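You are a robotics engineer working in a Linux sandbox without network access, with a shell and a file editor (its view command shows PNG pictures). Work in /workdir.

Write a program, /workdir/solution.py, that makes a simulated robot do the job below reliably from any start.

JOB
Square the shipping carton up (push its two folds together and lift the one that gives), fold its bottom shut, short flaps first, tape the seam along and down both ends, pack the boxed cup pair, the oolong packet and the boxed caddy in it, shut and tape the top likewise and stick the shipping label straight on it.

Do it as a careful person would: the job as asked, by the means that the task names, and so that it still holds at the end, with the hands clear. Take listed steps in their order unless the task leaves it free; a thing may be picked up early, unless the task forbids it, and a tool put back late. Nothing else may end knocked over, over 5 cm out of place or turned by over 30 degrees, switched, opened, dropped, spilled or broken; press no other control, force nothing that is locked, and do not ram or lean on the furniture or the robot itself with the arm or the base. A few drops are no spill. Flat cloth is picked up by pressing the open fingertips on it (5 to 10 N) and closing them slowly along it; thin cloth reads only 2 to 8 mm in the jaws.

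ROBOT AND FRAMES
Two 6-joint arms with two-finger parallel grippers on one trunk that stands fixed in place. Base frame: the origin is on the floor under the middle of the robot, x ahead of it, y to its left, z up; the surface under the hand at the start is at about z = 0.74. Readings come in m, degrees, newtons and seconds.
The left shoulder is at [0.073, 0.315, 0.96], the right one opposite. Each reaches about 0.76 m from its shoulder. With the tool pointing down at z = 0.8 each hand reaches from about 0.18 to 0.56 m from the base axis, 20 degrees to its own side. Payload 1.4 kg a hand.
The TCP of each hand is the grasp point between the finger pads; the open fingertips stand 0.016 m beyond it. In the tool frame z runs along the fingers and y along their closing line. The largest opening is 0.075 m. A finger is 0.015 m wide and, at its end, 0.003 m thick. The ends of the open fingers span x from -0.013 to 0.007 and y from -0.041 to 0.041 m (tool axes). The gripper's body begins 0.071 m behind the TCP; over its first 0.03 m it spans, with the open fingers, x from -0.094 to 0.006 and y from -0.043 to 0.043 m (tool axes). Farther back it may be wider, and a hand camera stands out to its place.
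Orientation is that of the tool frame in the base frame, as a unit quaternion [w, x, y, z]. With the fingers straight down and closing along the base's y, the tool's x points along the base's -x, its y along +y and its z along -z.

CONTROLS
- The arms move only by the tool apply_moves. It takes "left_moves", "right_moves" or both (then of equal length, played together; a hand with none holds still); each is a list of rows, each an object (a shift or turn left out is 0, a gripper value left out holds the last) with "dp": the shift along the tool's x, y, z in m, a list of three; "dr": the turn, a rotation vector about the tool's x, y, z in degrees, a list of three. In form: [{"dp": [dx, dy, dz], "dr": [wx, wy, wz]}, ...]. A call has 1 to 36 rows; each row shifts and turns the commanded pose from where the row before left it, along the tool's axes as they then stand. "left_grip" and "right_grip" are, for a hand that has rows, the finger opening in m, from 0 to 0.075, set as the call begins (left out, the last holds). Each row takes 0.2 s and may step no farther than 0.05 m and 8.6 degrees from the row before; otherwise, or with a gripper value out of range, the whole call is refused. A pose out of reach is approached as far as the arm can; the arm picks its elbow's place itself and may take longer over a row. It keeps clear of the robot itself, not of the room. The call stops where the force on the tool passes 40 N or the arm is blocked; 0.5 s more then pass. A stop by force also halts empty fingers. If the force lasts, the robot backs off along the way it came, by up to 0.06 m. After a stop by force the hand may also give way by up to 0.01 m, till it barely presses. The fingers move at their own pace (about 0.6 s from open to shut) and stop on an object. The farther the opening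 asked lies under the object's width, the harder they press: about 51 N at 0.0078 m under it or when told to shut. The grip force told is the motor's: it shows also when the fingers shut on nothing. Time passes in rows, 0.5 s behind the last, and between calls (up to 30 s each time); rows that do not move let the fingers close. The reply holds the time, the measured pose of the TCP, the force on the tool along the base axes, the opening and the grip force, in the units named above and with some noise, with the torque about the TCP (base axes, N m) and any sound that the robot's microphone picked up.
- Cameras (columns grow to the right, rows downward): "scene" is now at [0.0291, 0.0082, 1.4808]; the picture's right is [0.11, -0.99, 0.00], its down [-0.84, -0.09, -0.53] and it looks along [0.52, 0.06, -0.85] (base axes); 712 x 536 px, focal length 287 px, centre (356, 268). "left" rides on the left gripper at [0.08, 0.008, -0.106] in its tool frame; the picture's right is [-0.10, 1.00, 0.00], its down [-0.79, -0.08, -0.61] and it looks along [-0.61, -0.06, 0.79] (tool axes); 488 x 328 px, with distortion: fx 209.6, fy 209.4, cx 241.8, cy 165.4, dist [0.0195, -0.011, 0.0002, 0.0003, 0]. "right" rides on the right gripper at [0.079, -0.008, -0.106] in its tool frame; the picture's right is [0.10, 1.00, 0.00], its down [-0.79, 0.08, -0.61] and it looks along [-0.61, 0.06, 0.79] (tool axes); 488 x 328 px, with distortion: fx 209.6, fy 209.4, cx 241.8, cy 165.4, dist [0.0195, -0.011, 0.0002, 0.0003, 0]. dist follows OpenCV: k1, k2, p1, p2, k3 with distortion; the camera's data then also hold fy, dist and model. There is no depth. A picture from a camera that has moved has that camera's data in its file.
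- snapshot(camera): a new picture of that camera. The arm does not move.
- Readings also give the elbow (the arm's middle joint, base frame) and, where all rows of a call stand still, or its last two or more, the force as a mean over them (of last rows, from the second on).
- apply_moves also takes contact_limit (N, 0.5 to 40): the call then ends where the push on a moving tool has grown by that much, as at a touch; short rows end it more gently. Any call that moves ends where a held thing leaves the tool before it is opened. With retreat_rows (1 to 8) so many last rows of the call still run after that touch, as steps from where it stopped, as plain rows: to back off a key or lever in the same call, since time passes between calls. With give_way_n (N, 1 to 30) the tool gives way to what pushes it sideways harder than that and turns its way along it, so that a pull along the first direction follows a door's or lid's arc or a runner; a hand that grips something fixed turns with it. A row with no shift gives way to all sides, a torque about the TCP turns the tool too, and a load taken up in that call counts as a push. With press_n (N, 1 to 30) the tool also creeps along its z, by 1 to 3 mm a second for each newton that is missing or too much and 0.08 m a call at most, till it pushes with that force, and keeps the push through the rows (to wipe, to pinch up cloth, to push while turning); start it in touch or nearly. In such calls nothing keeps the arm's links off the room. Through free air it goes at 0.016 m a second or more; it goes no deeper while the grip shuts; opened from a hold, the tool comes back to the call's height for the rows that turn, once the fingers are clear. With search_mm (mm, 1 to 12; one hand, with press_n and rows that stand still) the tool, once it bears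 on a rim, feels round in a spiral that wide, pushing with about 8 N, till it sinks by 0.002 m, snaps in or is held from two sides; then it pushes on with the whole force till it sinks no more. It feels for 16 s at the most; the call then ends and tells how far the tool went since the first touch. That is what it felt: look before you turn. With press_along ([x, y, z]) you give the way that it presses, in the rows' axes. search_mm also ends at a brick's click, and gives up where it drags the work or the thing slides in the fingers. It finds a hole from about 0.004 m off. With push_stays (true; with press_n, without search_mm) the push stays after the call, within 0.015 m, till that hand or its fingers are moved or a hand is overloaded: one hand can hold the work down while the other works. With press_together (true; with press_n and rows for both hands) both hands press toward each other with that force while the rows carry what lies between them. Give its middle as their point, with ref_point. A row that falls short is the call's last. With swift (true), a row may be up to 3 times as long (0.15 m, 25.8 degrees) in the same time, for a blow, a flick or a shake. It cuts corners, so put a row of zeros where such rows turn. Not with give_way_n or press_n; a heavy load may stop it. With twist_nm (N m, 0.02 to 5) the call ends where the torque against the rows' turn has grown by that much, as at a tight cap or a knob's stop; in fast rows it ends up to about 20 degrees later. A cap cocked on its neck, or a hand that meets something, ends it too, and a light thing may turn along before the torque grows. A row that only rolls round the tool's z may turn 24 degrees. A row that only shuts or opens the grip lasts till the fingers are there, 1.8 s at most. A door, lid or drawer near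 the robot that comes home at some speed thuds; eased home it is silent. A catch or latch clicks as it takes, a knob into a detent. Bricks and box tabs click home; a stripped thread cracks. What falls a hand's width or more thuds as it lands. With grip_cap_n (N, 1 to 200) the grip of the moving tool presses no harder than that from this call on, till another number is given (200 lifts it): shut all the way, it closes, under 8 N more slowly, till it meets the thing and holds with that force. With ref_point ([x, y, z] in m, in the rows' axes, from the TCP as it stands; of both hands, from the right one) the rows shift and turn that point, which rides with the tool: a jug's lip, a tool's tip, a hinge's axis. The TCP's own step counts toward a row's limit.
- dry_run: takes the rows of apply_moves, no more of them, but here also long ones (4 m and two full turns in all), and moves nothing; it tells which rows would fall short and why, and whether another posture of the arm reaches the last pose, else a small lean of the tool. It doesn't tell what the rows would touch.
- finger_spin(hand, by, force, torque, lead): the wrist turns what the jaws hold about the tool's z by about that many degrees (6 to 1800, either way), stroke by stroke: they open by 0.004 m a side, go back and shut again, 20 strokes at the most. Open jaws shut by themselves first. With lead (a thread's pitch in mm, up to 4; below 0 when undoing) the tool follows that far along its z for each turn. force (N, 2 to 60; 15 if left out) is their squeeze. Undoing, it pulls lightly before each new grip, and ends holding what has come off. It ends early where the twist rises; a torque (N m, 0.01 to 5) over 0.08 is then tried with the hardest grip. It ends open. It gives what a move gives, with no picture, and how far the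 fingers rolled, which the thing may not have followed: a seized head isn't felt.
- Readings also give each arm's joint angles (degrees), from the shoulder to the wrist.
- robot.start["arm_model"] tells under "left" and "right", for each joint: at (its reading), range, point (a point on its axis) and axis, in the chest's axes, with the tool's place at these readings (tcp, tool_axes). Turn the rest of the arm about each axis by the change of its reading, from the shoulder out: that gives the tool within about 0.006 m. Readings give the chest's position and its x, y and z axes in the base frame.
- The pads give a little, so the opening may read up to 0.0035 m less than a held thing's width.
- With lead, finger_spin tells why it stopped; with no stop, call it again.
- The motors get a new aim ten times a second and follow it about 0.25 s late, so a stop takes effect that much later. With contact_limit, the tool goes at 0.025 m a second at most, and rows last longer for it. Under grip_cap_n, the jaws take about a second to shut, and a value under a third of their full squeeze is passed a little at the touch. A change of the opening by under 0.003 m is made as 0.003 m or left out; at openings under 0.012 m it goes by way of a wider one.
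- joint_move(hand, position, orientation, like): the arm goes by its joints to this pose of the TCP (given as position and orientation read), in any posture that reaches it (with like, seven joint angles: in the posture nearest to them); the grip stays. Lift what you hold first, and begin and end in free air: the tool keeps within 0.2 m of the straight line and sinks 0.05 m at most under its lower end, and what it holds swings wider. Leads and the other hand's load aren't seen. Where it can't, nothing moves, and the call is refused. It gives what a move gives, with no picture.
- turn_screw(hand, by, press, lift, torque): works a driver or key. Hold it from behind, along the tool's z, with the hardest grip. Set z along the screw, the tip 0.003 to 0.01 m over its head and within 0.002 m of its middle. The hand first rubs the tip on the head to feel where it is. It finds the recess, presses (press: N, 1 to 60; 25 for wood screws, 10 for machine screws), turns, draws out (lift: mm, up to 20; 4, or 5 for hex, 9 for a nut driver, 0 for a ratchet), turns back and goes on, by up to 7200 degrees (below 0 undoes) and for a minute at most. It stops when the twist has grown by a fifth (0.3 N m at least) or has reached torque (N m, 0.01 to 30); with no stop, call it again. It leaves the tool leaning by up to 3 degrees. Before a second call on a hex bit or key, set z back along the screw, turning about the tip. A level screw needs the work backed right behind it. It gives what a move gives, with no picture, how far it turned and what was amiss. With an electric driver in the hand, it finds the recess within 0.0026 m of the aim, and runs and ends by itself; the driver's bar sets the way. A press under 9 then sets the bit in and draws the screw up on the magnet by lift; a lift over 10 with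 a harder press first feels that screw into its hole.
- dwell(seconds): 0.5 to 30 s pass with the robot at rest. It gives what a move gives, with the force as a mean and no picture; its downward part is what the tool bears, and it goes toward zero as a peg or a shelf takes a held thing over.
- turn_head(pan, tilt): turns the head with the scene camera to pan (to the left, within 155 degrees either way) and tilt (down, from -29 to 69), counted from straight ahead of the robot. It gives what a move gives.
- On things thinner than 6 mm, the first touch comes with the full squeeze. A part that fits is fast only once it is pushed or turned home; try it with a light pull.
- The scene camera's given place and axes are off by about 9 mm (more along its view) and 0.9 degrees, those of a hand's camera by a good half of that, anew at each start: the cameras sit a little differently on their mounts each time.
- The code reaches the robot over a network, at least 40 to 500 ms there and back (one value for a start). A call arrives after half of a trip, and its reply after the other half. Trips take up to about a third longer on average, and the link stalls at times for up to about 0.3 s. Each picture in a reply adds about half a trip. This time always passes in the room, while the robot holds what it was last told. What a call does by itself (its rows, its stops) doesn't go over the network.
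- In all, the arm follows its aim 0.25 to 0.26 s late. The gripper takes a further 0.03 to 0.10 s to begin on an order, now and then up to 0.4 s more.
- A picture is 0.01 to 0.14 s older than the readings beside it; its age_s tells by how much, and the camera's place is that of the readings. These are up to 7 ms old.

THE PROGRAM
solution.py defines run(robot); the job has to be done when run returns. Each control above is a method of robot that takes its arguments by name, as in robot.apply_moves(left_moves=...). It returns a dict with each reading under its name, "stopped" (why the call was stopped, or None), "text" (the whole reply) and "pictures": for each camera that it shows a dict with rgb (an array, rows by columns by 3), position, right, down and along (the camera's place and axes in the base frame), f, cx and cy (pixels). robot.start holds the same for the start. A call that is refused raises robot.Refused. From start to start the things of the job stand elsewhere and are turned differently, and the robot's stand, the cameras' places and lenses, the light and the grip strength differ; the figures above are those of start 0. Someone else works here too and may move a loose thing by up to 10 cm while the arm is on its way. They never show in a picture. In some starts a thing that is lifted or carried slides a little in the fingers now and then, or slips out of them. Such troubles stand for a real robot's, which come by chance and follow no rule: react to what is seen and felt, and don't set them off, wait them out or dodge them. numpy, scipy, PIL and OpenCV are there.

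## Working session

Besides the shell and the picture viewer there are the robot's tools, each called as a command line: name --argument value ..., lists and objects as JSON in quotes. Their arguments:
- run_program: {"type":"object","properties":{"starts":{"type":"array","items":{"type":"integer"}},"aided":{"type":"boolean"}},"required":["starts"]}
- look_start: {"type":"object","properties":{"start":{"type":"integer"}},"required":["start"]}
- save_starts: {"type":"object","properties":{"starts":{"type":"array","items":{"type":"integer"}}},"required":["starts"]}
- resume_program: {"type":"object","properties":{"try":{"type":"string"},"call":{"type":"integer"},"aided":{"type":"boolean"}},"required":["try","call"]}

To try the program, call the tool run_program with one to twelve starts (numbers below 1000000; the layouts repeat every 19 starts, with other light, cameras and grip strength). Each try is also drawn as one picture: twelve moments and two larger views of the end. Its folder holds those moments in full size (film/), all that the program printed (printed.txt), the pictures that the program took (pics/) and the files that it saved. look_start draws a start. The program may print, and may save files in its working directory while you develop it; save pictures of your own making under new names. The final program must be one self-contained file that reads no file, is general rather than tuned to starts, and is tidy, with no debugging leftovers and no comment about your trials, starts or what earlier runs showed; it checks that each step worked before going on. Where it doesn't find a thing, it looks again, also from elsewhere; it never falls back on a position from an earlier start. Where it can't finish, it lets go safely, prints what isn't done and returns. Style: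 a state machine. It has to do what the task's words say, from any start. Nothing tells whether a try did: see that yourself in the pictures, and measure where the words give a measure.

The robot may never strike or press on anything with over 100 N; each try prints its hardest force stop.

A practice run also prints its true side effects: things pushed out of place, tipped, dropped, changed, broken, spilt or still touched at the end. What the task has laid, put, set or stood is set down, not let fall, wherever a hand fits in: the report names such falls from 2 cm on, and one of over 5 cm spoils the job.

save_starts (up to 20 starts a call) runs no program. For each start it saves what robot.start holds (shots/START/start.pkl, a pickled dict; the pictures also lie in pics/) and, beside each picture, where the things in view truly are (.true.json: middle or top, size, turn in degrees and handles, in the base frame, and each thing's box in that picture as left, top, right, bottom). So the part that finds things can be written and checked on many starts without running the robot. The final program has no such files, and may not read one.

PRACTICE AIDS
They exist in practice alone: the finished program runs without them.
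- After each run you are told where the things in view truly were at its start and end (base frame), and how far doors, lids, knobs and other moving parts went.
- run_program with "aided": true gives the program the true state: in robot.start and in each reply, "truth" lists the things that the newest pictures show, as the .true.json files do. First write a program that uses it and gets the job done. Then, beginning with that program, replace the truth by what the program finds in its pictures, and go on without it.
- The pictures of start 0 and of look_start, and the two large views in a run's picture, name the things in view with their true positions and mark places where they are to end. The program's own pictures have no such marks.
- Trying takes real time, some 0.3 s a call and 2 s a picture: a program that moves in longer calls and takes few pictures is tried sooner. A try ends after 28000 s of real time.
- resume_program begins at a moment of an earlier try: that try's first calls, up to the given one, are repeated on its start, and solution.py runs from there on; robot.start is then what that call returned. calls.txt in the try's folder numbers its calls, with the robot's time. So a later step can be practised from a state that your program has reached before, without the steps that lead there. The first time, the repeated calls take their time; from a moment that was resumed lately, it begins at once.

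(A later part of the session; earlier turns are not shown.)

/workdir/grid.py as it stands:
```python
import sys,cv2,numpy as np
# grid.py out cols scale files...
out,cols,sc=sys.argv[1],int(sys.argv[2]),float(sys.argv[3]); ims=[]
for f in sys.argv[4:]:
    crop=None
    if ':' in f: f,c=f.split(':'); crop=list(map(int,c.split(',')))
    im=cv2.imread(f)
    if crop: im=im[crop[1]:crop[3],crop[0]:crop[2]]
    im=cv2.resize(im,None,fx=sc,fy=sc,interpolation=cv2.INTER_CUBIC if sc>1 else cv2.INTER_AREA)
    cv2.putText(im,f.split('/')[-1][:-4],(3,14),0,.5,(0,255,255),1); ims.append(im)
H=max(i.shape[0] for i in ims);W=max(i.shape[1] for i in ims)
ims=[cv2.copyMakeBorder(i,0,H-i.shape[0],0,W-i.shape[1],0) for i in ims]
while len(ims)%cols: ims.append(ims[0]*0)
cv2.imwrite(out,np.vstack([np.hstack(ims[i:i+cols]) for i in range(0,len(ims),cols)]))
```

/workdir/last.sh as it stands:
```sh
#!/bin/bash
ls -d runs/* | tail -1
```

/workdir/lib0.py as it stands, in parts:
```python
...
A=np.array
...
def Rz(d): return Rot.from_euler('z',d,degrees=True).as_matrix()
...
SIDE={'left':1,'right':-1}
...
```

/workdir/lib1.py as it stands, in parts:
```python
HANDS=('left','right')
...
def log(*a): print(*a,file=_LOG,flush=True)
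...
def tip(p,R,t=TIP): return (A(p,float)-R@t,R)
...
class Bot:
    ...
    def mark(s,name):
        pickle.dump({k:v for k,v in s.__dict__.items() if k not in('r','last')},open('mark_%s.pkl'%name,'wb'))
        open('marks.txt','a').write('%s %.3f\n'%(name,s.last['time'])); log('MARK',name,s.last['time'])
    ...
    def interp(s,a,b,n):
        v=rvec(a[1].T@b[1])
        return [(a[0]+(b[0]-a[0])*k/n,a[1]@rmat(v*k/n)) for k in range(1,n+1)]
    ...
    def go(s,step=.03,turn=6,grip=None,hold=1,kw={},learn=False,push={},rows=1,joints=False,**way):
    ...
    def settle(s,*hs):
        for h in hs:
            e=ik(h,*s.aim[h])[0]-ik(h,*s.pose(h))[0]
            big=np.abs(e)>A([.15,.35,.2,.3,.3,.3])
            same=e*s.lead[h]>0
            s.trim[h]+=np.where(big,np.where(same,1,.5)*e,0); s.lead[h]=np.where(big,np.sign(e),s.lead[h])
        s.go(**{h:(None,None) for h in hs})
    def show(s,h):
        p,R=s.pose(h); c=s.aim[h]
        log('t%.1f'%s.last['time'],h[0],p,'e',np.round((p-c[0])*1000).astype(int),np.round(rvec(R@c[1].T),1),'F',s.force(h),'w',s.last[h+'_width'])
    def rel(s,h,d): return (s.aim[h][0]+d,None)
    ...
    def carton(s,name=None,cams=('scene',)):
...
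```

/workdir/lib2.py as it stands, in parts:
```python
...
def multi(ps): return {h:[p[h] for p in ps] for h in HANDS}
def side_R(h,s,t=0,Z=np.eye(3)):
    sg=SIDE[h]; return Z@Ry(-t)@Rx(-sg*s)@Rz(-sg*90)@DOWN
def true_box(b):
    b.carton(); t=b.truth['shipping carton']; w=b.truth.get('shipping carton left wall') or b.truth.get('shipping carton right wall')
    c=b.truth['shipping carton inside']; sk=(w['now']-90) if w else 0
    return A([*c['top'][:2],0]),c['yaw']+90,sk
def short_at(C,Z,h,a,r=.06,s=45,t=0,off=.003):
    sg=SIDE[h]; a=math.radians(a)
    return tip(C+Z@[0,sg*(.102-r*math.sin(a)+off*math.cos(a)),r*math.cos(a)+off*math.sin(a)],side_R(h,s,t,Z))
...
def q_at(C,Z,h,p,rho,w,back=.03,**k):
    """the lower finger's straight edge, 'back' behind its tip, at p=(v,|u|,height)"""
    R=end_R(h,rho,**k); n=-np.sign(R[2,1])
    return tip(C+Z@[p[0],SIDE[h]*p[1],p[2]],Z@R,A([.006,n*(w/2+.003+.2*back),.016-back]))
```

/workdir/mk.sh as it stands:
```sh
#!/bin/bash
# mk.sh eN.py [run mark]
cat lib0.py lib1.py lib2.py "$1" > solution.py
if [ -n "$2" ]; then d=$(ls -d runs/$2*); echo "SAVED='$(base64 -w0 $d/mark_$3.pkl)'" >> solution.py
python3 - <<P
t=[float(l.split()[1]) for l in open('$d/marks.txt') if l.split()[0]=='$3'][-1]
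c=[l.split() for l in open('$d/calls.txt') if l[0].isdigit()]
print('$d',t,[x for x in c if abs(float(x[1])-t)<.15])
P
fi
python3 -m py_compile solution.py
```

```bash
cd /workdir && cat > e18.py <<'E'
def run(robot):
    b=Bot(robot)
    C2,yaw,sk=true_box(b); log(C2,yaw,sk); Z=Rz(yaw); C=C2+[0,0,.903]+Z@[0,.07*math.radians(sk),0]
    Q=lambda p,rho,w,back=.03: {h:q_at(C,Z,h,p,rho,w,back,fw=10) for h in HANDS}
    both=lambda F: {h:Z@[F[0],SIDE[h]*F[1],F[2]] for h in HANDS}
    V=-.04
    b.go(joints=True,grip={'left':.075,'right':.075},**multi([{h:b.rel(h,[0,SIDE[h]*.02,.02]) for h in HANDS},Q((V,.135,.045),30,.075,0)])); b.settle(*HANDS); b.carton('a',('scene','left'))
    b.go(step=.01,**multi([Q((V,.1,.045),30,.075,0),Q((V,.075,.035),30,.075,0)]),push=both((0,-1.5,0))); b.carton('b')
    b.go(step=.01,**multi([Q((V,.07,.012),30,.075,0),Q((V,.102,.002),30,.075)]),push=both((0,0,-4))); b.carton('c',('scene','left'))
    b.mark('a')
    for rho,w,v in((35,.055,-.04),(42,.04,-.038),(52,.025,-.034),(65,.013,-.03)):
        b.go(rows=3,**Q((v,.102,.002),rho,w),grip={'left':w,'right':w}); b.carton('d%d'%rho,('scene','left'))
    b.mark('b')
    robot.dwell(seconds=8)
    b.go(step=.01,**Q((-.03,.15,.02),65,.013),push=both((0,0,0))); b.carton('e',('scene','left'))
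    b.mark('c')
E
./mk.sh e18.py 015 b
```

```text
runs/015_start2 68.0 [['59', '68.0', 's', 'apply_moves'], ['60', '68.1', 's', 'snapshot']]
```

resume_program --try "015_start2" --call 60 --aided true

```text
start 2: the program ran to its end; ended at 98 s after 26 calls; force stops 0; side effects: pc carton right bottom is still touched; pc carton front bottom is still touched; picture: runs/025_start2/film.png
truly, at the start (base frame, m): shipping carton middle [0.451, 0.109, 0.742], turned -90.0 degrees; boxed cup pair middle [0.312, 0.384, 0.759], turned -35.0 degrees; shipping carton inside top [0.408, 0.109, 0.813], turned -90.0 degrees; oolong packet middle [0.453, 0.318, 0.757], turned 132.0 degrees; boxed caddy middle [0.554, 0.417, 0.76], turned -129.0 degrees; shipping label middle [0.628, -0.335, 0.815], turned -90.0 degrees; shipping carton back bottom flap middle [0.366, -0.03, 0.751], turned to 0.0 degrees (shut 90.0, open 0.0); millstone lid middle [0.345, 0.51, 0.752], turned 90.0 degrees; shipping carton back wall middle [0.45, -0.031, 0.751], turned to 178.0 degrees (shut 90.0, open 0.0); shipping carton front bottom flap middle [0.367, 0.109, 0.742], turned to 0.0 degrees (shut 90.0, open 0.0); millstone bowl middle [0.475, 0.524, 0.771], turned -30.0 degrees; shipping carton left bottom flap middle [0.371, 0.14, 0.748], turned to 0.0 degrees (shut 90.0, open 0.0); shipping carton left wall middle [0.451, 0.139, 0.748], turned to 2.0 degrees (shut 90.0, open 0.0); infuser basket middle [0.335, 0.6, 0.758], turned 90.0 degrees; shipping carton back top flap middle [0.534, -0.031, 0.751], turned to 0.0 degrees (shut 90.0, open 0.0); shipping carton left top flap middle [0.531, 0.139, 0.748], turned to 0.0 degrees (shut 90.0, open 0.0)
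truly, at the end (base frame, m): shipping carton middle [0.396, -0.016, 0.879], turned -99.0 degrees; boxed cup pair middle [0.312, 0.384, 0.759], turned -35.0 degrees; oolong packet middle [0.453, 0.318, 0.757], turned 132.0 degrees; boxed caddy middle [0.554, 0.417, 0.76], turned -129.0 degrees; shipping label middle [0.628, -0.335, 0.815], turned -90.0 degrees; shipping carton right bottom flap middle [0.46, -0.09, 0.914], turned to 90.8 degrees (shut 90.0, open 0.0); shipping carton front bottom flap middle [0.426, -0.02, 0.952], turned to 36.3 degrees (shut 90.0, open 0.0); shipping carton right wall middle [0.451, -0.125, 0.872], turned to 92.6 degrees (shut 90.0, open 0.0); shipping carton left wall middle [0.483, 0.076, 0.867], turned to 92.6 degrees (shut 90.0, open 0.0); shipping carton left bottom flap middle [0.485, 0.041, 0.917], turned to 81.6 degrees (shut 90.0, open 0.0); shipping carton right top flap middle [0.44, -0.125, 0.792], turned to -0.0 degrees (shut 90.0, open 0.0); shipping carton back bottom flap middle [0.549, -0.033, 0.943], turned to -1.1 degrees (shut 90.0, open 0.0); shipping carton front top flap middle [0.384, -0.016, 0.796], turned to -1.0 degrees (shut 90.0, open 0.0); shipping carton left top flap middle [0.472, 0.075, 0.788], turned to 1.0 degrees (shut 90.0, open 0.0); shipping carton back wall middle [0.537, -0.033, 0.86], turned to 87.4 degrees (shut 90.0, open 0.0); carton leaflet middle [0.656, 0.065, 0.886], turned -84.0 degrees
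truly, parts that move: shipping carton back bottom flap turns from 90 (shut) to 0 (open) degrees: 0 at the start, -1.2 to 0 on the way, -1.1 at the end; shipping carton back wall turns from 90 (shut) to 0 (open) degrees: 178 at the start, 87.4 to 178 on the way, 87.4 at the end; shipping carton front bottom flap turns from 90 (shut) to 0 (open) degrees: 0 at the start, -1.5 to 43.1 on the way, 36.3 at the end; shipping carton left bottom flap turns from 90 (shut) to 0 (open) degrees: 0 at the start, 0 to 93.1 on the way, 81.6 at the end; shipping carton left wall turns from 90 (shut) to 0 (open) degrees: 2 at the start, 2 to 92.6 on the way, 92.6 at the end; shipping carton back top flap turns from 90 (shut) to 0 (open) degrees: 0 at the start, 0 to 5.7 on the way, 5.7 at the end; shipping carton left top flap turns from 90 (shut) to 0 (open) degrees: 0 at the start, 0 to 1.1 on the way, 1 at the end; shipping carton right wall turns from 90 (shut) to 0 (open) degrees: 86.1 at the start, 86.1 to 92.6 on the way, 92.6 at the end
```

```bash
cd /workdir && d=$(./last.sh); cut -c1-170 $d/log.txt | head -60; c=210,150,500,360; python3 grid.py tmp/a.png 4 1.25 $d/{a,c,d65,e}_s.png:$c $d/{a,c,d65,e}_l.png:100,0,390,260
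```

```text
   CARTON None front c [0.358, 0.029, 0.859] yaw -92.0 tilt 90 |in [0.43, 0.027, 0.901] -92.0 | btf=0 bw=93 fbf=0 ftf=0 lbf=0 ltf=1 lw=86 rbf=0 rtf=0 rw=86
[0.43  0.027 0.   ] -2.0 -3.9000000000000057
t74.4 l [0.3642 0.164  0.98  ] e [2 3 3] [-0.8 -0.8  0.3] F [ 1.7  1.2 -0.2] w 0.0749
t74.4 r [ 0.356  -0.1133  0.9809] e [ 4 -1  4] [ 0.2 -0.6 -0.6] F [ 3.  -0.3  0.4] w 0.0749
t75.4 l [0.362  0.1612 0.9768] e [0 0 0] [ 0.4 -0.7 -0.3] F [ 2.   1.4 -0.9] w 0.0749
t75.4 r [ 0.3536 -0.1133  0.9775] e [ 1 -1  0] [-0.1 -0.8 -0.2] F [ 2.2 -0.1 -0.1] w 0.0749
   CARTON a front c [0.358, 0.029, 0.859] yaw -92.0 tilt 90 |in [0.43, 0.027, 0.901] -92.0 | bbf=0 bw=93 fbf=0 ftf=0 lbf=0 ltf=1 lw=86 rbf=0 rtf=0 rw=86
t77.7 l [0.365  0.1051 0.9716] e [5 4 4] [-0.4 -0.7  1. ] F [-1.8  6.6  3.3] w 0.0749
t77.7 r [ 0.3601 -0.0559  0.9678] e [ 6 -4  1] [-0.4 -0.9 -1.5] F [-0.1 -5.6  3.4] w 0.0749
   CARTON b front c [0.368, 0.028, 0.859] yaw -93.0 tilt 90 |in [0.44, 0.025, 0.901] -93.0 | bbf=0 btf=3 bw=93 fbf=0 ftf=-1 lbf=32 ltf=1 lw=86 rbf=31 rtf=0 rw=86
t79.6 l [0.3665 0.097  0.9369] e [ 7 -1  9] [-1.4 -3.5 -0.6] F [0.3 1.3 6.6] w 0.0745
t79.6 r [ 0.3603 -0.0475  0.9342] e [6 1 6] [ 1.  -3.4  0.5] F [-1.  -1.4  8. ] w 0.0749
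   CARTON c front c [0.367, 0.028, 0.859] yaw -93.0 tilt 90 |in [0.439, 0.025, 0.901] -93.0 | bbf=-1 btf=2 bw=92 fbf=-1 ftf=0 lbf=84 ltf=1 lw=87 rbf=83 rtf=0 rw=87
MARK a 79.6
t81.2 l [0.3749 0.0985 0.9301] e [ 5 -2  5] [-0.8 -2.5 -0.8] F [-2.2 -0.2  5. ] w 0.0543
t81.2 r [ 0.3655 -0.0489  0.9301] e [1 3 5] [ 1.2 -1.8  1.1] F [-3.6 -1.   5.5] w 0.0543
   CARTON d35 front c [0.368, 0.028, 0.859] yaw -93.0 tilt 90 |in [0.44, 0.025, 0.901] -93.0 | bbf=-1 btf=3 bw=92 fbf=1 ftf=-1 lbf=93 ltf=1 lw=87 rbf=88 rtf=0 rw=87
t83.3 l [0.3807 0.098  0.9289] e [ 0 -5  6] [-1.5 -1.4 -1.6] F [-3.8 -1.2  4.3] w 0.0399
t83.3 r [ 0.3736 -0.0507  0.9242] e [-2  4  1] [ 0.6 -1.3  1.5] F [-3.3  1.7  4.5] w 0.0403
   CARTON d42 front c [0.37, 0.028, 0.859] yaw -93.0 tilt 90 |in [0.442, 0.024, 0.901] -93.0 | bbf=-1 btf=4 bw=92 fbf=13 ftf=-3 lbf=91 ltf=1 lw=87 rbf=96 rtf=0 rw=87
t85.4 l [0.3888 0.0972 0.9244] e [-5 -7  4] [-1.5 -0.7 -2.1] F [-2.3 -3.1  3.9] w 0.0255
t85.4 r [ 0.3846 -0.0532  0.9194] e [-3  4 -1] [ 0.5 -0.9  1.3] F [-3.4 -0.1  5.1] w 0.0251
   CARTON d52 front c [0.38, 0.026, 0.859] yaw -92.0 tilt 90 | bbf=-1 bw=92 fbf=27 ftf=-2 lbf=92 ltf=1 lw=87 rbf=98 rtf=0 rw=87
  >> stopped in row 4 (left hand): the held thing left the tool; the commanded pose is now the measured one
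t87.3 l [0.3931 0.0966 0.929 ] e [0 0 0] [0. 0. 0.] F [0.  1.  1.5] w 0.0167
t87.3 r [ 0.3876 -0.055   0.9259] e [0 0 0] [0. 0. 0.] F [-1.2 -0.8  0. ] w 0.0141
   CARTON d65 front c [0.377, 0.024, 0.866] yaw -92.0 tilt 93 | bbf=-1 bw=90 fbf=43 ftf=-1 lbf=88 ltf=1 lw=89 rbf=93 rtf=0 rw=89
MARK b 87.3
  >> stopped in row 6 (left hand): the held thing left the tool; the commanded pose is now the measured one
t98.1 l [0.41   0.1513 0.9282] e [0 0 0] [0. 0. 0.] F [-2.4 -1.7  0.5] w 0.0129
t98.1 r [ 0.401  -0.1009  0.9404] e [0 0 0] [0. 0. 0.] F [ 0.2  0.6 -0.6] w 0.0141
   CARTON e front c [0.396, -0.016, 0.879] yaw -99.0 tilt 97 | bbf=-1 bw=87 fbf=36 ftf=-1 lbf=81 ltf=1 lw=92 rbf=90 rtf=0 rw=92
MARK c 98.1
```

View /workdir/tmp/a.png

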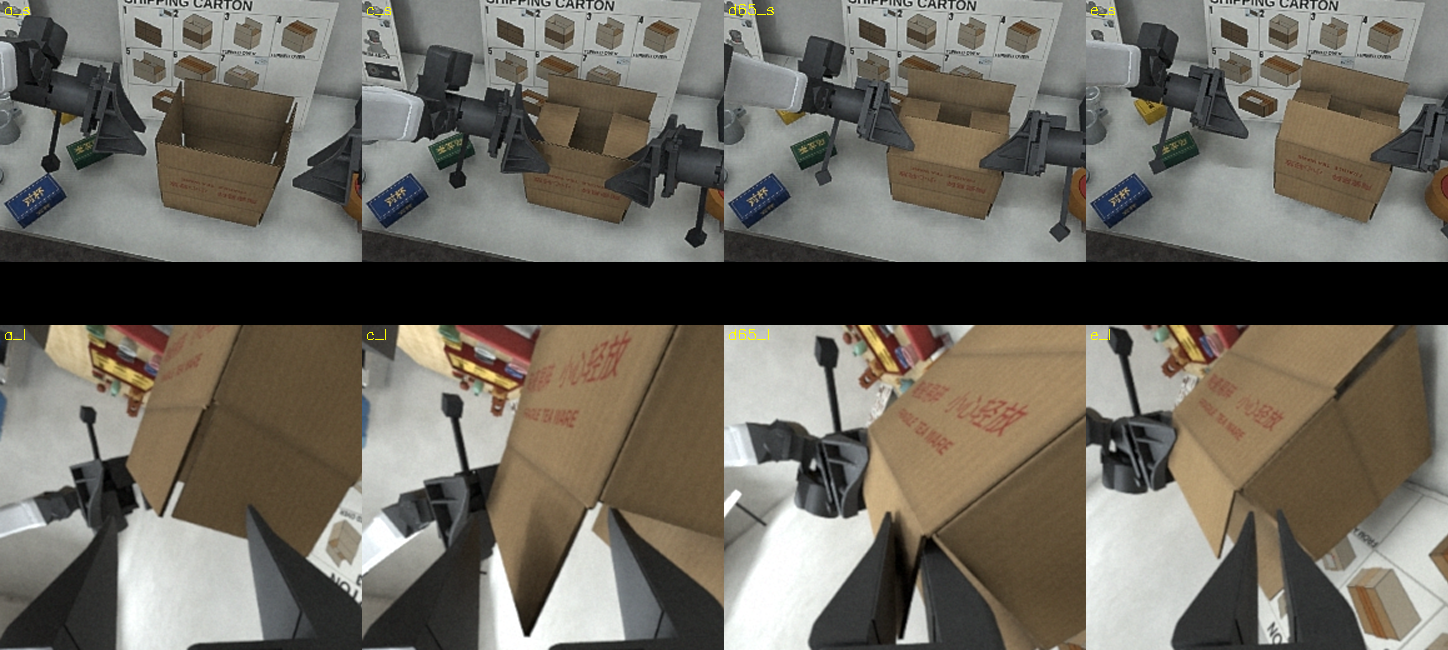

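```bash
cd /workdir && cat > e18.py <<'E'
def run(robot):
    b=Bot(robot)
    C2,yaw,sk=true_box(b); log(C2,yaw,sk); Z=Rz(yaw); C=C2+[0,0,.903]+Z@[0,.07*math.radians(sk),0]
    FW={'left':5,'right':18}
    Q=lambda p,rho,w,back=.03: {h:q_at(C,Z,h,(p[0]*SIDE[h],p[1],p[2]),rho*SIDE[h],w,back,fw=FW[h]) for h in HANDS}
    both=lambda F: {h:Z@[F[0],SIDE[h]*F[1],F[2]] for h in HANDS}
    V=-.02
    b.go(joints=True,grip={'left':.075,'right':.075},**multi([{h:b.rel(h,[0,SIDE[h]*.02,.02]) for h in HANDS},Q((V,.135,.055),12,.075,0)])); b.settle(*HANDS); b.carton('a',('scene','left','right'))
    b.go(step=.01,**multi([Q((V,.1,.055),12,.075,0),Q((V,.065,.04),12,.075,0)]),push=both((0,-1.5,0))); b.carton('b')
    b.go(step=.01,**multi([Q((V,.062,.012),12,.075,0),Q((V,.096,.002),15,.075)]),push=both((0,0,-4))); b.carton('c',('scene','left','right'))
    b.mark('a')
    for rho,w in((30,.07),(45,.053),(60,.035),(72,.02),(78,.009)):
        b.go(rows=3,**Q((V,.096,.002),rho,w),grip={'left':w,'right':w}); b.carton('d%d'%rho,('scene','left','right'))
    b.mark('b')
    robot.dwell(seconds=8)
    b.go(rows=3,**Q((V,.096,.004),70,.05),grip={'left':.05,'right':.05},push=both((0,0,0))); b.carton()
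    b.go(step=.01,**Q((V,.15,.022),70,.05)); b.carton('e',('scene','left','right'))
    b.mark('c')
E
./mk.sh e18.py 015 b
```

```text
runs/015_start2 68.0 [['59', '68.0', 's', 'apply_moves'], ['60', '68.1', 's', 'snapshot']]
```

resume_program --try "015_start2" --call 60 --aided true

```text
start 2: the program ran to its end; ended at 104 s after 39 calls; force stops 0; side effects: pc carton left bottom is still touched; pc carton front bottom is still touched; picture: runs/026_start2/film.png
truly, at the start (base frame, m): shipping carton middle [0.451, 0.109, 0.742], turned -90.0 degrees; boxed cup pair middle [0.312, 0.384, 0.759], turned -35.0 degrees; shipping carton inside top [0.408, 0.109, 0.813], turned -90.0 degrees; oolong packet middle [0.453, 0.318, 0.757], turned 132.0 degrees; boxed caddy middle [0.554, 0.417, 0.76], turned -129.0 degrees; shipping label middle [0.628, -0.335, 0.815], turned -90.0 degrees; shipping carton back bottom flap middle [0.366, -0.03, 0.751], turned to 0.0 degrees (shut 90.0, open 0.0); millstone lid middle [0.345, 0.51, 0.752], turned 90.0 degrees; shipping carton back wall middle [0.45, -0.031, 0.751], turned to 178.0 degrees (shut 90.0, open 0.0); shipping carton front bottom flap middle [0.367, 0.109, 0.742], turned to 0.0 degrees (shut 90.0, open 0.0); millstone bowl middle [0.475, 0.524, 0.771], turned -30.0 degrees; shipping carton left bottom flap middle [0.371, 0.14, 0.748], turned to 0.0 degrees (shut 90.0, open 0.0); shipping carton left wall middle [0.451, 0.139, 0.748], turned to 2.0 degrees (shut 90.0, open 0.0); infuser basket middle [0.335, 0.6, 0.758], turned 90.0 degrees; shipping carton back top flap middle [0.534, -0.031, 0.751], turned to 0.0 degrees (shut 90.0, open 0.0); shipping carton left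 top flap middle [0.531, 0.139, 0.748], turned to 0.0 degrees (shut 90.0, open 0.0)
truly, at the end (base frame, m): shipping carton middle [0.419, 0.09, 0.86], turned -86.0 degrees; boxed cup pair middle [0.312, 0.384, 0.759], turned -35.0 degrees; shipping carton inside top [0.491, 0.096, 0.902], turned -86.0 degrees; oolong packet middle [0.453, 0.318, 0.757], turned 132.0 degrees; boxed caddy middle [0.554, 0.417, 0.76], turned -129.0 degrees; shipping label middle [0.628, -0.335, 0.815], turned -90.0 degrees; shipping carton front bottom flap middle [0.423, 0.09, 0.944], turned to 5.0 degrees (shut 90.0, open 0.0); shipping carton left bottom flap middle [0.485, 0.161, 0.913], turned to 75.2 degrees (shut 90.0, open 0.0); shipping carton left wall middle [0.483, 0.195, 0.86], turned to 88.3 degrees (shut 90.0, open 0.0); shipping carton right bottom flap middle [0.498, 0.016, 0.931], turned to 41.6 degrees (shut 90.0, open 0.0); shipping carton right wall middle [0.498, -0.008, 0.86], turned to 88.3 degrees (shut 90.0, open 0.0); shipping carton back bottom flap middle [0.563, 0.097, 0.943], turned to 0.7 degrees (shut 90.0, open 0.0); shipping carton back wall middle [0.562, 0.097, 0.859], turned to 91.7 degrees (shut 90.0, open 0.0); shipping carton front top flap middle [0.418, 0.09, 0.777], turned to 1.1 degrees (shut 90.0, open 0.0); shipping carton left top flap middle [0.482, 0.195, 0.78], turned to 1.0 degrees (shut 90.0, open 0.0); shipping carton right top flap middle [0.497, -0.008, 0.78], turned to -0.0 degrees (shut 90.0, open 0.0)
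truly, parts that move: shipping carton back bottom flap turns from 90 (shut) to 0 (open) degrees: 0 at the start, -1.6 to 6.1 on the way, 0.7 at the end; shipping carton back wall turns from 90 (shut) to 0 (open) degrees: 178 at the start, 83.3 to 178 on the way, 91.7 at the end; shipping carton front bottom flap turns from 90 (shut) to 0 (open) degrees: 0 at the start, -1.5 to 13.5 on the way, 5 at the end; shipping carton left bottom flap turns from 90 (shut) to 0 (open) degrees: 0 at the start, 0 to 93 on the way, 75.2 at the end; shipping carton left wall turns from 90 (shut) to 0 (open) degrees: 2 at the start, 2 to 96.7 on the way, 88.3 at the end; shipping carton back top flap turns from 90 (shut) to 0 (open) degrees: 0 at the start, -0.2 to 3.6 on the way, 0.3 at the end; shipping carton left top flap turns from 90 (shut) to 0 (open) degrees: 0 at the start, 0 to 1.1 on the way, 1 at the end; shipping carton right wall turns from 90 (shut) to 0 (open) degrees: 86.1 at the start, 86.1 to 96.7 on the way, 88.3 at the end
```

```bash
cd /workdir && d=$(./last.sh); cut -c1-170 $d/log.txt | head -60; c=210,150,500,360; python3 grid.py tmp/a.png 4 1.2 $d/{c,d45,d78,e}_s.png:$c $d/{c,d45,d78,e}_l.png:100,50,390,260 $d/{c,d45,d78,e}_r.png:100,50,390,260
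```

```text
   CARTON None front c [0.358, 0.029, 0.859] yaw -92.0 tilt 90 |in [0.43, 0.027, 0.901] -92.0 | btf=0 bw=93 fbf=0 ftf=0 lbf=0 ltf=1 lw=86 rbf=0 rtf=0 rw=86
[0.43  0.027 0.   ] -2.0 -3.9000000000000057
t75.8 l [0.3792 0.1687 0.9768] e [3 2 0] [-0.5 -0.3  0.6] F [ 2.3  1.6 -0.2] w 0.0749
t75.8 r [ 0.4807 -0.1377  0.9781] e [ 3 -1  1] [ 0.3 -0.4 -0.4] F [ 3.3 -0.1  0.2] w 0.0749
t76.9 l [0.3745 0.1672 0.9755] e [-1  1 -1] [ 0.1  0.4 -0.1] F [ 1.9  1.2 -1.1] w 0.0749
t76.9 r [ 0.4802 -0.1377  0.9766] e [ 3 -1  0] [-0.  -0.7 -0.1] F [ 2.1 -0.1 -0.3] w 0.0749
   CARTON a front c [0.358, 0.029, 0.859] yaw -92.0 tilt 90 |in [0.43, 0.027, 0.901] -92.0 | bbf=0 btf=0 bw=93 fbf=0 ftf=0 lbf=0 ltf=1 lw=86 rbf=0 rtf=0 rw=86
t79.6 l [0.3755 0.0997 0.9676] e [2 3 6] [-0.1 -0.5  0.7] F [-2.3  5.   3.7] w 0.0745
t79.6 r [ 0.4898 -0.0744  0.968 ] e [10 -8  6] [ 0.  -2.3 -1.6] F [ 0.3 -5.1  2.4] w 0.0749
   CARTON b front c [0.37, 0.012, 0.859] yaw -87.0 tilt 90 |in [0.442, 0.015, 0.901] -87.0 | bbf=-1 btf=1 bw=83 fbf=-1 ftf=0 lbf=34 lw=96 rbf=30 rtf=0 rw=96
t81.7 l [0.3761 0.0946 0.9287] e [ 5 -3 11] [-2.1 -3.2 -1.2] F [-0.4  0.8  7.2] w 0.0745
t81.7 r [ 0.501  -0.0711  0.9305] e [ 7  0 13] [ 1.4 -2.  -0.3] F [-1.7 -0.6  7.3] w 0.0749
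   CARTON c front c [0.372, 0.016, 0.859] yaw -86.0 tilt 90 |in [0.443, 0.022, 0.901] -86.0 | bbf=-1 btf=1 bw=87 fbf=-1 ftf=0 lbf=83 lw=92 rbf=78 rw=92
MARK a 81.7
t83.4 l [0.3823 0.0918 0.9335] e [ 3 -3  7] [-1.7 -3.1 -1.4] F [-2.  -0.3  4.3] w 0.0699
t83.4 r [ 0.495  -0.0681  0.9382] e [ 9 -3 11] [ 0.8 -1.5 -1.8] F [2.8 0.4 4.2] w 0.0695
   CARTON d30 front c [0.37, 0.017, 0.859] yaw -85.0 tilt 90 |in [0.442, 0.022, 0.901] -85.0 | bbf=0 btf=0 bw=87 fbf=3 ftf=0 lbf=89 lw=92 rbf=77 rtf=0 rw=92
t85.0 l [0.379  0.09   0.9329] e [-15  -5   4] [-2.5  1.3 -2.6] F [-8.4  1.5  5.2] w 0.0532
t85.0 r [ 0.4948 -0.0836  0.9363] e [ 22 -24   7] [ 1.1  2.6 -8.9] F [ 7.9 -2.1  7.3] w 0.0513
   CARTON d45 front c [0.373, 0.019, 0.859] yaw -89.0 tilt 89 |in [0.444, 0.02, 0.902] -89.0 | bbf=3 btf=0 bw=90 fbf=12 ftf=2 lbf=93 ltf=1 lw=89 rbf=74 rtf=0 rw=89
  >> stopped in row 3 (left hand): the held thing left the tool; the commanded pose is now the measured one
t86.9 l [0.3955 0.0931 0.9442] e [0 0 0] [0. 0. 0.] F [-1.1  2.3  2.1] w 0.0353
t86.9 r [ 0.5024 -0.0985  0.9371] e [0 0 0] [0. 0. 0.] F [ 1.3 -1.4  0.4] w 0.035
   CARTON d60 front c [0.397, 0.029, 0.865] yaw -90.0 tilt 92 |in [0.471, 0.029, 0.904] -90.0 | bbf=0 btf=0 bw=90 fbf=12 ftf=0 lbf=79 ltf=1 lw=89 rbf=73 rtf=0 rw=89
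t89.5 l [0.4343 0.0897 0.9642] e [ 20 -10  45] [ -6.2 -21.6  -5.8] F [-6.5  3.6 11. ] w 0.0236
t89.5 r [ 0.4784 -0.0737  0.9409] e [ 27 -18  21] [ 0.8 -4.3 -6.3] F [ 5.3 -6.8  4.6] w 0.0201
   CARTON d72 front c [0.425, 0.027, 0.88] yaw -89.0 tilt 99 | bbf=0 btf=3 bw=91 fbf=7 ftf=0 lbf=74 lw=88 rbf=56 rtf=0 rw=88
t91.1 l [0.4422 0.0917 0.9682] e [ 25 -10  54] [ -7.3 -25.9  -6.7] F [-4.7  3.9 10.5] w 0.0224
t91.1 r [ 0.4768 -0.0728  0.942 ] e [ 28 -17  28] [ 1.4 -5.6 -6.2] F [ 6.1 -5.7  4.1] w 0.0084
   CARTON d78 front c [0.43, 0.028, 0.885] yaw -89.0 tilt 101 |in [0.508, 0.031, 0.912] -89.0 | bbf=0 btf=3 bw=91 fbf=7 ftf=0 lbf=74 lw=88 rbf=57 rtf=0 rw=88
MARK b 91.1
t101.9 l [0.4142 0.0939 0.952 ] e [ 6 -1 17] [-1.8 -2.6  0. ] F [3.4 2.1 4.5] w 0.049
t101.9 r [ 0.4656 -0.0573  0.9427] e [ 8 -4  7] [ 0.2 -1.5 -2.1] F [-0.8 -2.5 -0.5] w 0.0494
   CARTON None front c [0.422, 0.043, 0.859] yaw -86.0 tilt 89 |in [0.493, 0.048, 0.901] -86.0 | bbf=0 btf=0 bw=90 fbf=5 ftf=5 lbf=76 lw=89 rbf=50 rtf=0 rw=89
t104.0 l [0.4141 0.1443 0.9539] e [ 4 -4  1] [-0.3 -1.2  0.3] F [-2.6 -1.6  0.3] w 0.0486
t104.0 r [ 0.4552 -0.1023  0.9544] e [0 5 1] [0.7 0.6 0.8] F [ 1.4  0.8 -0.7] w 0.0498
   CARTON e front c [0.419, 0.09, 0.86] yaw -86.0 tilt 91 |in [0.491, 0.096, 0.902] -86.0 | bbf=0 btf=0 bw=91 fbf=5 ftf=1 lbf=75 ltf=1 lw=88 rbf=41 rtf=0 rw=88
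MARK c 104.0
```

View /workdir/tmp/a.png

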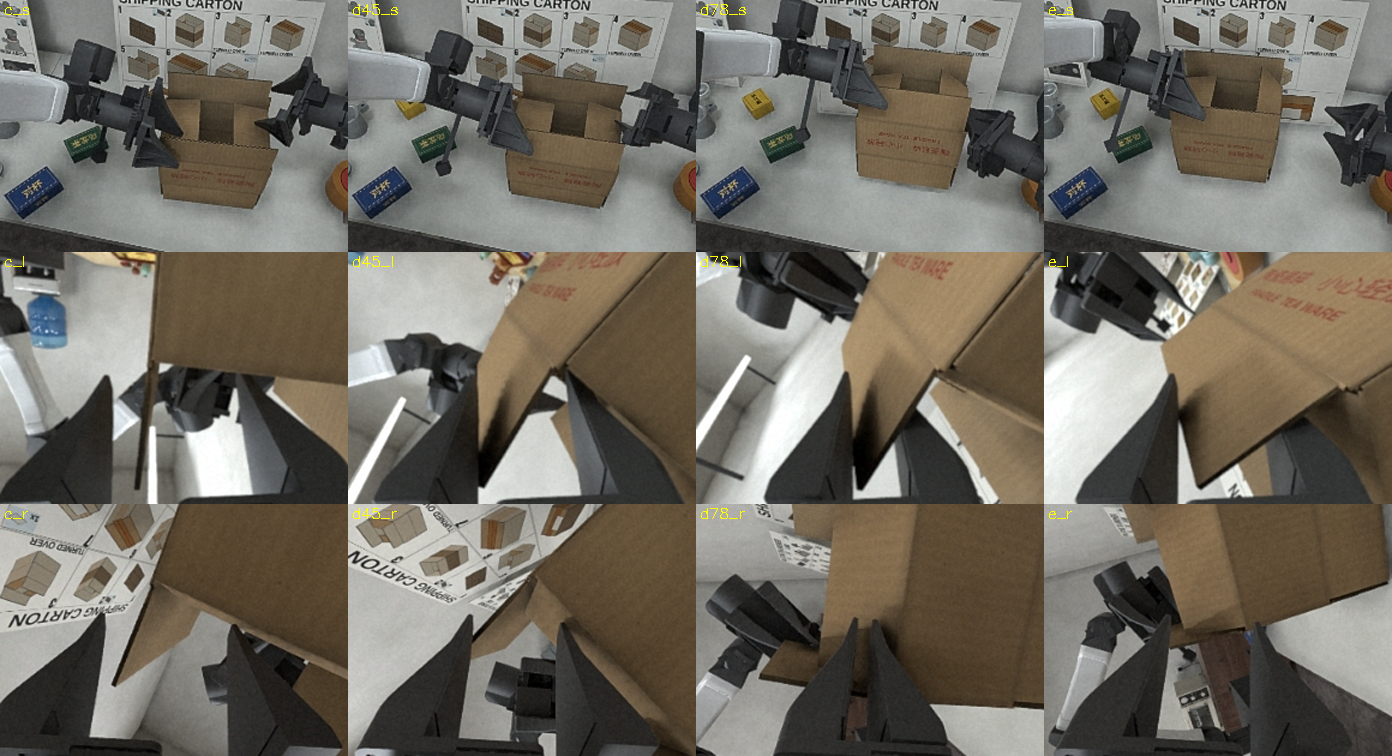

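```bash
cd /workdir && cut -c1-150 runs/019_start2/log.txt | head -22; cut -c1-150 runs/018_start2/log.txt | grep -v None | head -24; pip list 2>/dev/null | head -40; nproc; free -g | head -2
```

```text
t75.9 l [0.4475 0.1669 0.9608] e [ 5  1 -3] [-0.6  0.2  1.2] F [3.4 0.9 0.3] w 0.0
t75.9 r [ 0.4216 -0.1222  0.963 ] e [ 4  0 -1] [ 0.1 -0.2 -0.7] F [3.4 0.2 0.4] w 0.0
t76.9 l [0.4416 0.1666 0.9643] e [-1  1  0] [ 0.1 -0.1 -0.2] F [ 2.2  0.6 -0.8] w 0.0
t76.9 r [ 0.4184 -0.1236  0.9614] e [ 1 -2 -3] [-0.4 -0.1  0. ] F [2.2 0.2 0.2] w 0.0
   CARTON a front c [0.358, 0.029, 0.859] yaw -92.0 tilt 90 |in [0.43, 0.027, 0.901] -92.0 | bbf=0 btf=0 bw=93 fbf=0 lbf=0 ltf=1 lw=86 rbf=0 rtf=0 rw=
t79.4 l [0.4353 0.0981 0.9583] e [-1  5  5] [ 0.5 -0.4  0.1] F [-0.3  5.5  4.1] w 0.0
t79.4 r [ 0.4237 -0.0525  0.9528] e [ 0 -3  0] [-0.5  0.1 -0.5] F [-3.4 -5.2  1.4] w 0.0
   CARTON b front c [0.36, 0.033, 0.859] yaw -92.0 tilt 90 |in [0.432, 0.031, 0.901] -92.0 | bbf=-1 btf=1 bw=95 fbf=-1 lbf=41 ltf=1 lw=84 rbf=44 rtf=0
t81.1 l [0.437  0.0805 0.9206] e [2 4 5] [ 0.3 -1.3  0.4] F [0.5 1.2 4.7] w 0.0
t81.1 r [ 0.4274 -0.031   0.916 ] e [2 2 0] [-0.1 -0.7  0.1] F [ 0.3 -0.3  4.4] w 0.0
   CARTON c front c [0.362, 0.032, 0.859] yaw -93.0 tilt 90 |in [0.434, 0.028, 0.901] -93.0 | bbf=-1 btf=2 bw=92 fbf=-1 ftf=0 lbf=92 ltf=1 lw=87 rbf=9
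t83.2 r [ 0.4264 -0.0296  0.8755] e [ 2 11 -3] [ 2.1 -1.2  0.9] F [-2.8 -0.7  1.4] w 0.0
t83.2 l [0.4347 0.0822 0.918 ] e [-1 -1  5] [-0.5 -0.8 -0.5] F [ 3.  -0.1  2.6] w 0.0
   CARTON dright front c [0.362, 0.032, 0.859] yaw -93.0 tilt 90 | bbf=-1 btf=1 bw=92 fbf=-1 ftf=0 lbf=95 ltf=1 lw=87 rbf=135 rtf=0 rw=87
t85.2 r [ 0.4237 -0.034   0.9092] e [-2 -1 -7] [-1.   0.7  0.1] F [2.5 1.8 2.1] w 0.0
   CARTON None front c [0.361, 0.029, 0.859] yaw -92.0 tilt 90 |in [0.433, 0.026, 0.901] -92.0 | bbf=-1 btf=1 bw=92 fbf=-1 ftf=0 lbf=95 ltf=1 lw=87 rb
t87.7 l [0.4347 0.0721 0.8819] e [ -1 -12   4] [-2.9 -1.3 -0.9] F [-3.6  1.6  1.5] w 0.0
t87.7 r [ 0.4222 -0.0394  0.9077] e [-2  0 -6] [-0.7  0.2 -0. ] F [3.3 1.4 0.5] w 0.0
   CARTON dleft front c [0.361, 0.029, 0.859] yaw -92.0 tilt 90 |in [0.433, 0.026, 0.901] -92.0 | bbf=-1 btf=1 bw=92 fbf=-1 ftf=0 lbf=130 ltf=1 lw=87 
t89.8 l [0.4339 0.0785 0.9144] e [-1  2 -1] [ 0.5 -0.1 -0.1] F [ 3.4 -0.5  1.5] w 0.0
   CARTON None front c [0.362, 0.03, 0.859] yaw -92.0 tilt 90 |in [0.433, 0.027, 0.901] -92.0 | bbf=-1 btf=1 bw=92 fbf=-1 ftf=0 lbf=100 ltf=1 lw=87 rb
t91.5 l [0.4394 0.1114 0.966 ] e [2 1 1] [ 0.4 -0.6 -0.3] F [ 0.   0.  -2.1] w 0.0
t75.9 l [0.3673 0.1435 1.0147] e [6 1 3] [-1.  -0.6  1.1] F [2.6 0.7 0.9] w 0.0399
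t75.9 r [ 0.422  -0.1213  0.9644] e [ 5  0 -1] [-0.1 -0.3 -0.8] F [3.7 0.5 0.6] w 0.0
t76.9 l [0.3626 0.1422 1.0127] e [1 0 1] [ 0.3 -0.5 -0.3] F [2.5 0.4 0. ] w 0.0399
t76.9 r [ 0.4184 -0.1222  0.9631] e [ 1 -1 -2] [-0.3 -0.2  0.1] F [2.2 0.6 0.3] w 0.0
t78.8 l [0.3593 0.0977 0.9705] e [-1  0 -1] [ 0.1  0.1 -0.2] F [0.2 1.6 2.8] w 0.0399
t80.8 l [0.3602 0.0975 0.9703] e [ 0 -1 -2] [0.1 0.1 0.2] F [-0.5  1.3  4. ] w 0.0027
   CARTON a front c [0.359, 0.029, 0.859] yaw -92.0 tilt 90 |in [0.43, 0.027, 0.901] -92.0 | bbf=0 bw=93 fbf=0 ftf=0 lbf=0 ltf=1 lw=86 rbf=0 rtf=0 rw=
MARK a 80.8
t83.5 r [ 0.4259 -0.064   0.956 ] e [  2 -13  -3] [-1.8 -0.2 -1.2] F [-3.4 -5.1 -1.1] w 0.0
   CARTON d45 front c [0.359, 0.029, 0.859] yaw -92.0 tilt 90 |in [0.431, 0.026, 0.901] -92.0 | bbf=0 bw=73 fbf=0 ftf=0 lbf=0 ltf=1 lw=106 rbf=8 rtf=0
t89.4 r [ 0.4231 -0.0291  0.9273] e [-2  0  8] [ 0.6 -0.2  0.3] F [-3.1 -3.5  2.5] w 0.0
   CARTON d90 front c [0.359, 0.029, 0.859] yaw -92.0 tilt 90 |in [0.431, 0.026, 0.901] -92.0 | bbf=0 btf=0 bw=87 fbf=0 ftf=0 lbf=0 ltf=1 lw=92 rbf=82
t95.1 r [ 0.4239 -0.0306  0.9258] e [-2 -1  7] [ 0.3 -0.2  0.1] F [-3.9 -2.2  2.8] w 0.0
   CARTON d90 front c [0.359, 0.029, 0.859] yaw -92.0 tilt 90 |in [0.431, 0.026, 0.901] -92.0 | bbf=0 btf=0 bw=87 fbf=0 ftf=0 lbf=0 ltf=1 lw=92 rbf=84
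t116.4 r [ 0.4245 -0.0306  0.9035] e [-1  0  8] [ 0.6 -0.8  0.2] F [-4.4 -3.3  1.8] w 0.0
   CARTON d115 front c [0.359, 0.029, 0.859] yaw -92.0 tilt 90 |in [0.431, 0.026, 0.901] -92.0 | bbf=0 btf=0 bw=87 fbf=0 ftf=0 lbf=0 ltf=1 lw=92 rbf=1
t123.7 r [ 0.4276 -0.0312  0.8773] e [ 3 11  3] [ 2.2 -1.5  0.7] F [-2.1 -0.7 -0.3] w 0.0
   CARTON d140 front c [0.359, 0.029, 0.859] yaw -92.0 tilt 90 | bbf=0 btf=0 bw=93 fbf=0 ftf=0 lbf=0 ltf=1 lw=86 rbf=133 rtf=0 rw=86
t131.9 r [ 0.4309 -0.0443  0.8661] e [ 9 22  5] [ 5.2 -3.2  1. ] F [-2.1  1.4  1.6] w 0.0
   CARTON d170 front c [0.355, 0.023, 0.859] yaw -94.0 tilt 90 | bbf=0 btf=0 bw=94 fbf=0 ftf=0 lbf=0 ltf=1 lw=85 rbf=142 rtf=0 rw=85
MARK b 135.8
2
               total        used        free      shared  buff/cache   available
Mem:               3           0           3           0           0           3
```

```bash
cd /workdir && cat > e19.py <<'E'
def run(robot):
    b=Bot(robot); b.quiet=True
    C=A([.43,.024,.903]); Z=Rz(-3)
    S=lambda a: np.interp(a,[-90,0,90,135,170],[10,45,25,5,-10])
    def out(top,wait=0):
        up=[short_at(C,Z,'right',a,s=S(a)) for a in np.linspace(-30,top,9)]
        b.go(step=.012,right=up); b.show('right'); b.carton('in%d'%top)
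        if wait: robot.dwell(seconds=wait)
        b.go(step=.02,right=up[::-1]); b.carton()
    def back(top,wait=0):
        b.go(right=[tip(C+[0,-.05,.1],side_R('right',10)),tip(C+[0,-.005,.09],side_R('right',0)),tip(C+[0,-.005,.02],side_R('right',0))])
        b.go(step=.012,right=[short_at(C,Z,'right',a,s=0,r=.05,off=-.004) for a in np.linspace(50,top,8)]); b.show('right'); b.carton('out%d'%top)
        if wait: robot.dwell(seconds=wait)
        b.go(step=.02,right=[short_at(C,Z,'right',a,s=0,r=r,off=-.004) for a,r in ((-10,.05),(0,.09))]); b.carton()
        b.go(right=[short_at(C,Z,'right',-60,s=30,r=.11),short_at(C,Z,'right',-70,s=60,r=.06)])
    out(125); back(-20); out(90); back(-60); out(90); out(125)
E
./mk.sh e19.py 018 a
```

```text
runs/018_start2 80.8 [['64', '80.8', 's', 'apply_moves'], ['65', '80.9', 's', 'snapshot']]
```

resume_program --try "018_start2" --call 65 --aided true

```text
start 2: the program crashed; ended at 89 s after 4 calls; force stops 0; side effects: pc carton front bottom is still touched; picture: runs/027_start2/film.png
truly, at the start (base frame, m): shipping carton middle [0.451, 0.109, 0.742], turned -90.0 degrees; boxed cup pair middle [0.312, 0.384, 0.759], turned -35.0 degrees; shipping carton inside top [0.408, 0.109, 0.813], turned -90.0 degrees; oolong packet middle [0.453, 0.318, 0.757], turned 132.0 degrees; boxed caddy middle [0.554, 0.417, 0.76], turned -129.0 degrees; shipping label middle [0.628, -0.335, 0.815], turned -90.0 degrees; shipping carton back bottom flap middle [0.366, -0.03, 0.751], turned to 0.0 degrees (shut 90.0, open 0.0); millstone lid middle [0.345, 0.51, 0.752], turned 90.0 degrees; shipping carton back wall middle [0.45, -0.031, 0.751], turned to 178.0 degrees (shut 90.0, open 0.0); shipping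 carton front bottom flap middle [0.367, 0.109, 0.742], turned to 0.0 degrees (shut 90.0, open 0.0); millstone bowl middle [0.475, 0.524, 0.771], turned -30.0 degrees; shipping carton left bottom flap middle [0.371, 0.14, 0.748], turned to 0.0 degrees (shut 90.0, open 0.0); shipping carton left wall middle [0.451, 0.139, 0.748], turned to 2.0 degrees (shut 90.0, open 0.0); infuser basket middle [0.335, 0.6, 0.758], turned 90.0 degrees; shipping carton back top flap middle [0.534, -0.031, 0.751], turned to 0.0 degrees (shut 90.0, open 0.0); shipping carton left top flap middle [0.531, 0.139, 0.748], turned to 0.0 degrees (shut 90.0, open 0.0)
truly, at the end (base frame, m): shipping carton middle [0.372, 0.033, 0.859], turned -91.0 degrees; boxed cup pair middle [0.312, 0.384, 0.759], turned -35.0 degrees; shipping carton inside top [0.443, 0.032, 0.902], turned -91.0 degrees; oolong packet middle [0.453, 0.318, 0.757], turned 132.0 degrees; boxed caddy middle [0.554, 0.417, 0.76], turned -129.0 degrees; shipping label middle [0.628, -0.335, 0.815], turned -90.0 degrees; shipping carton right bottom flap middle [0.441, -0.063, 0.938], turned to 14.0 degrees (shut 90.0, open 0.0); shipping carton front bottom flap middle [0.37, 0.033, 0.943], turned to -1.6 degrees (shut 90.0, open 0.0); shipping carton left bottom flap middle [0.446, 0.132, 0.939], turned to 0.0 degrees (shut 90.0, open 0.0); shipping carton right wall middle [0.442, -0.072, 0.859], turned to 88.6 degrees (shut 90.0, open 0.0); shipping carton left wall middle [0.446, 0.132, 0.859], turned to 88.6 degrees (shut 90.0, open 0.0); shipping carton back bottom flap middle [0.515, 0.027, 0.944], turned to 0.0 degrees (shut 90.0, open 0.0); shipping carton right top flap middle [0.442, -0.072, 0.78], turned to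 0.0 degrees (shut 90.0, open 0.0); shipping carton back wall middle [0.516, 0.027, 0.86], turned to 91.4 degrees (shut 90.0, open 0.0); shipping carton left top flap middle [0.447, 0.133, 0.78], turned to -1.4 degrees (shut 90.0, open 0.0); shipping carton front top flap middle [0.372, 0.033, 0.775], turned to -0.4 degrees (shut 90.0, open 0.0)
truly, parts that move: shipping carton back bottom flap turns from 90 (shut) to 0 (open) degrees: 0 at the start, 0 to 0 on the way, 0 at the end; shipping carton back wall turns from 90 (shut) to 0 (open) degrees: 178 at the start, 75.2 to 178 on the way, 91.4 at the end; shipping carton front bottom flap turns from 90 (shut) to 0 (open) degrees: 0 at the start, -6.4 to 0.2 on the way, -1.6 at the end; shipping carton left bottom flap turns from 90 (shut) to 0 (open) degrees: 0 at the start, 0 to 0 on the way, 0 at the end; shipping carton left wall turns from 90 (shut) to 0 (open) degrees: 2 at the start, 2 to 104.8 on the way, 88.6 at the end; shipping carton back top flap turns from 90 (shut) to 0 (open) degrees: 0 at the start, 0 to 18.8 on the way, 6 at the end; shipping carton left top flap turns from 90 (shut) to 0 (open) degrees: 0 at the start, -2.3 to 1.1 on the way, -1.4 at the end; shipping carton right wall turns from 90 (shut) to 0 (open) degrees: 86.1 at the start, 86.1 to 104.8 on the way, 88.6 at the end
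Traceback (most recent call last):
  File "solution.py", line 288, in run
    out(125); back(-20); out(90); back(-60); out(90); out(125)
              ~~~~^^^^^
  File "solution.py", line 283, in back
    b.go(right=[tip(C+[0,-.05,.1],side_R('right',10)),tip(C+[0,-.005,.09],side_R('right',0)),tip(C+[0,-.005,.02],side_R('right',0))])
    ~~~~^^^^^^^^^^^^^^^^^^^^^^^^^^^^^^^^^^^^^^^^^^^^^^^^^^^^^^^^^^^^^^^^^^^^^^^^^^^^^^^^^^^^^^^^^^^^^^^^^^^^^^^^^^^^^^^^^^^^^^^^^^^^^
  File "solution.py", line 174, in go
    r=s.play(paths,grip,push,hold,**kw)
  File "solution.py", line 135, in play
    if m<-1.5: raise RuntimeError('IK %s %d %s %s %.1f'%(h,k,path[k][0],q,m))
               ^^^^^^^^^^^^^^^^^^^^^^^^^^^^^^^^^^^^^^^^^^^^^^^^^^^^^^^^^^^^^^
RuntimeError: IK right 3 [ 0.43   -0.0317  1.0182] [ 37.3838  55.2911  13.7608 104.8374  82.0691 -52.1922] -16.8
```

```bash
cd /workdir && d=$(./last.sh); cut -c1-170 $d/log.txt | head -60
```

```text
t85.3 r [ 0.4613 -0.042   0.9382] e [34 -9 52] [ 2.2 -9.7 -2. ] F [-0.6 -6.9 14.7] w 0.0
   CARTON in125 front c [0.38, 0.035, 0.859] yaw -90.0 tilt 92 |in [0.453, 0.035, 0.899] -90.0 | bbf=0 btf=18 bw=75 fbf=-6 ftf=-2 lbf=0 ltf=-2 lw=104 rbf=31 rtf=0 rw=104
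   CARTON None front c [0.372, 0.033, 0.859] yaw -91.0 tilt 90 |in [0.443, 0.032, 0.902] -91.0 | bbf=0 bw=91 fbf=-1 ftf=0 lbf=0 ltf=-1 lw=88 rbf=14 rtf=0 rw=88
```

```bash
cd /workdir && cat > e18.py <<'E'
def run(robot):
    b=Bot(robot)
    C2,yaw,sk=true_box(b); log(C2,yaw,sk); Z=Rz(yaw); C=C2+[0,0,.903]+Z@[0,.07*math.radians(sk),0]
    Q=lambda p,rho,w,back=.045: {h:q_at(C,Z,h,p,rho,w,back,fw=5,dl=20) for h in HANDS}
    both=lambda F: {h:Z@[F[0],SIDE[h]*F[1],F[2]] for h in HANDS}
    V=-.022
    b.go(joints=True,grip={'left':.075,'right':.075},**multi([{h:b.rel(h,[0,SIDE[h]*.02,.02]) for h in HANDS},Q((V,.135,.058),10,.075,0)])); b.settle(*HANDS); b.carton('a',('scene','left','right'))
    b.go(step=.01,**multi([Q((V,.1,.058),10,.075,0),Q((V,.075,.054),10,.075,0),Q((V,.055,.037),10,.075,0)]),push=both((0,-2,-1))); b.carton('b')
    b.go(step=.01,**multi([Q((V,.05,.012),10,.075,0),Q((V,.1,.0),15,.075)]),push=both((0,0,-5))); b.carton('c',('scene','left','right'))
    b.mark('a')
    for rho,w in((30,.067),(45,.05),(60,.033),(72,.02),(85,.01)):
        b.go(rows=3,**Q((V,.1,.0),rho,w),grip={'left':w,'right':w}); b.carton('d%d'%rho,('scene','left','right'))
    b.mark('b')
    robot.dwell(seconds=8)
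    b.go(rows=3,**Q((V,.1,.004),70,.055),grip={'left':.055,'right':.055},push=both((0,0,0))); b.carton()
    b.go(step=.01,**Q((V,.17,.026),70,.055)); b.carton('e',('scene','left','right'))
    b.mark('c')
E
./mk.sh e18.py 015 b
```

```text
runs/015_start2 68.0 [['59', '68.0', 's', 'apply_moves'], ['60', '68.1', 's', 'snapshot']]
```

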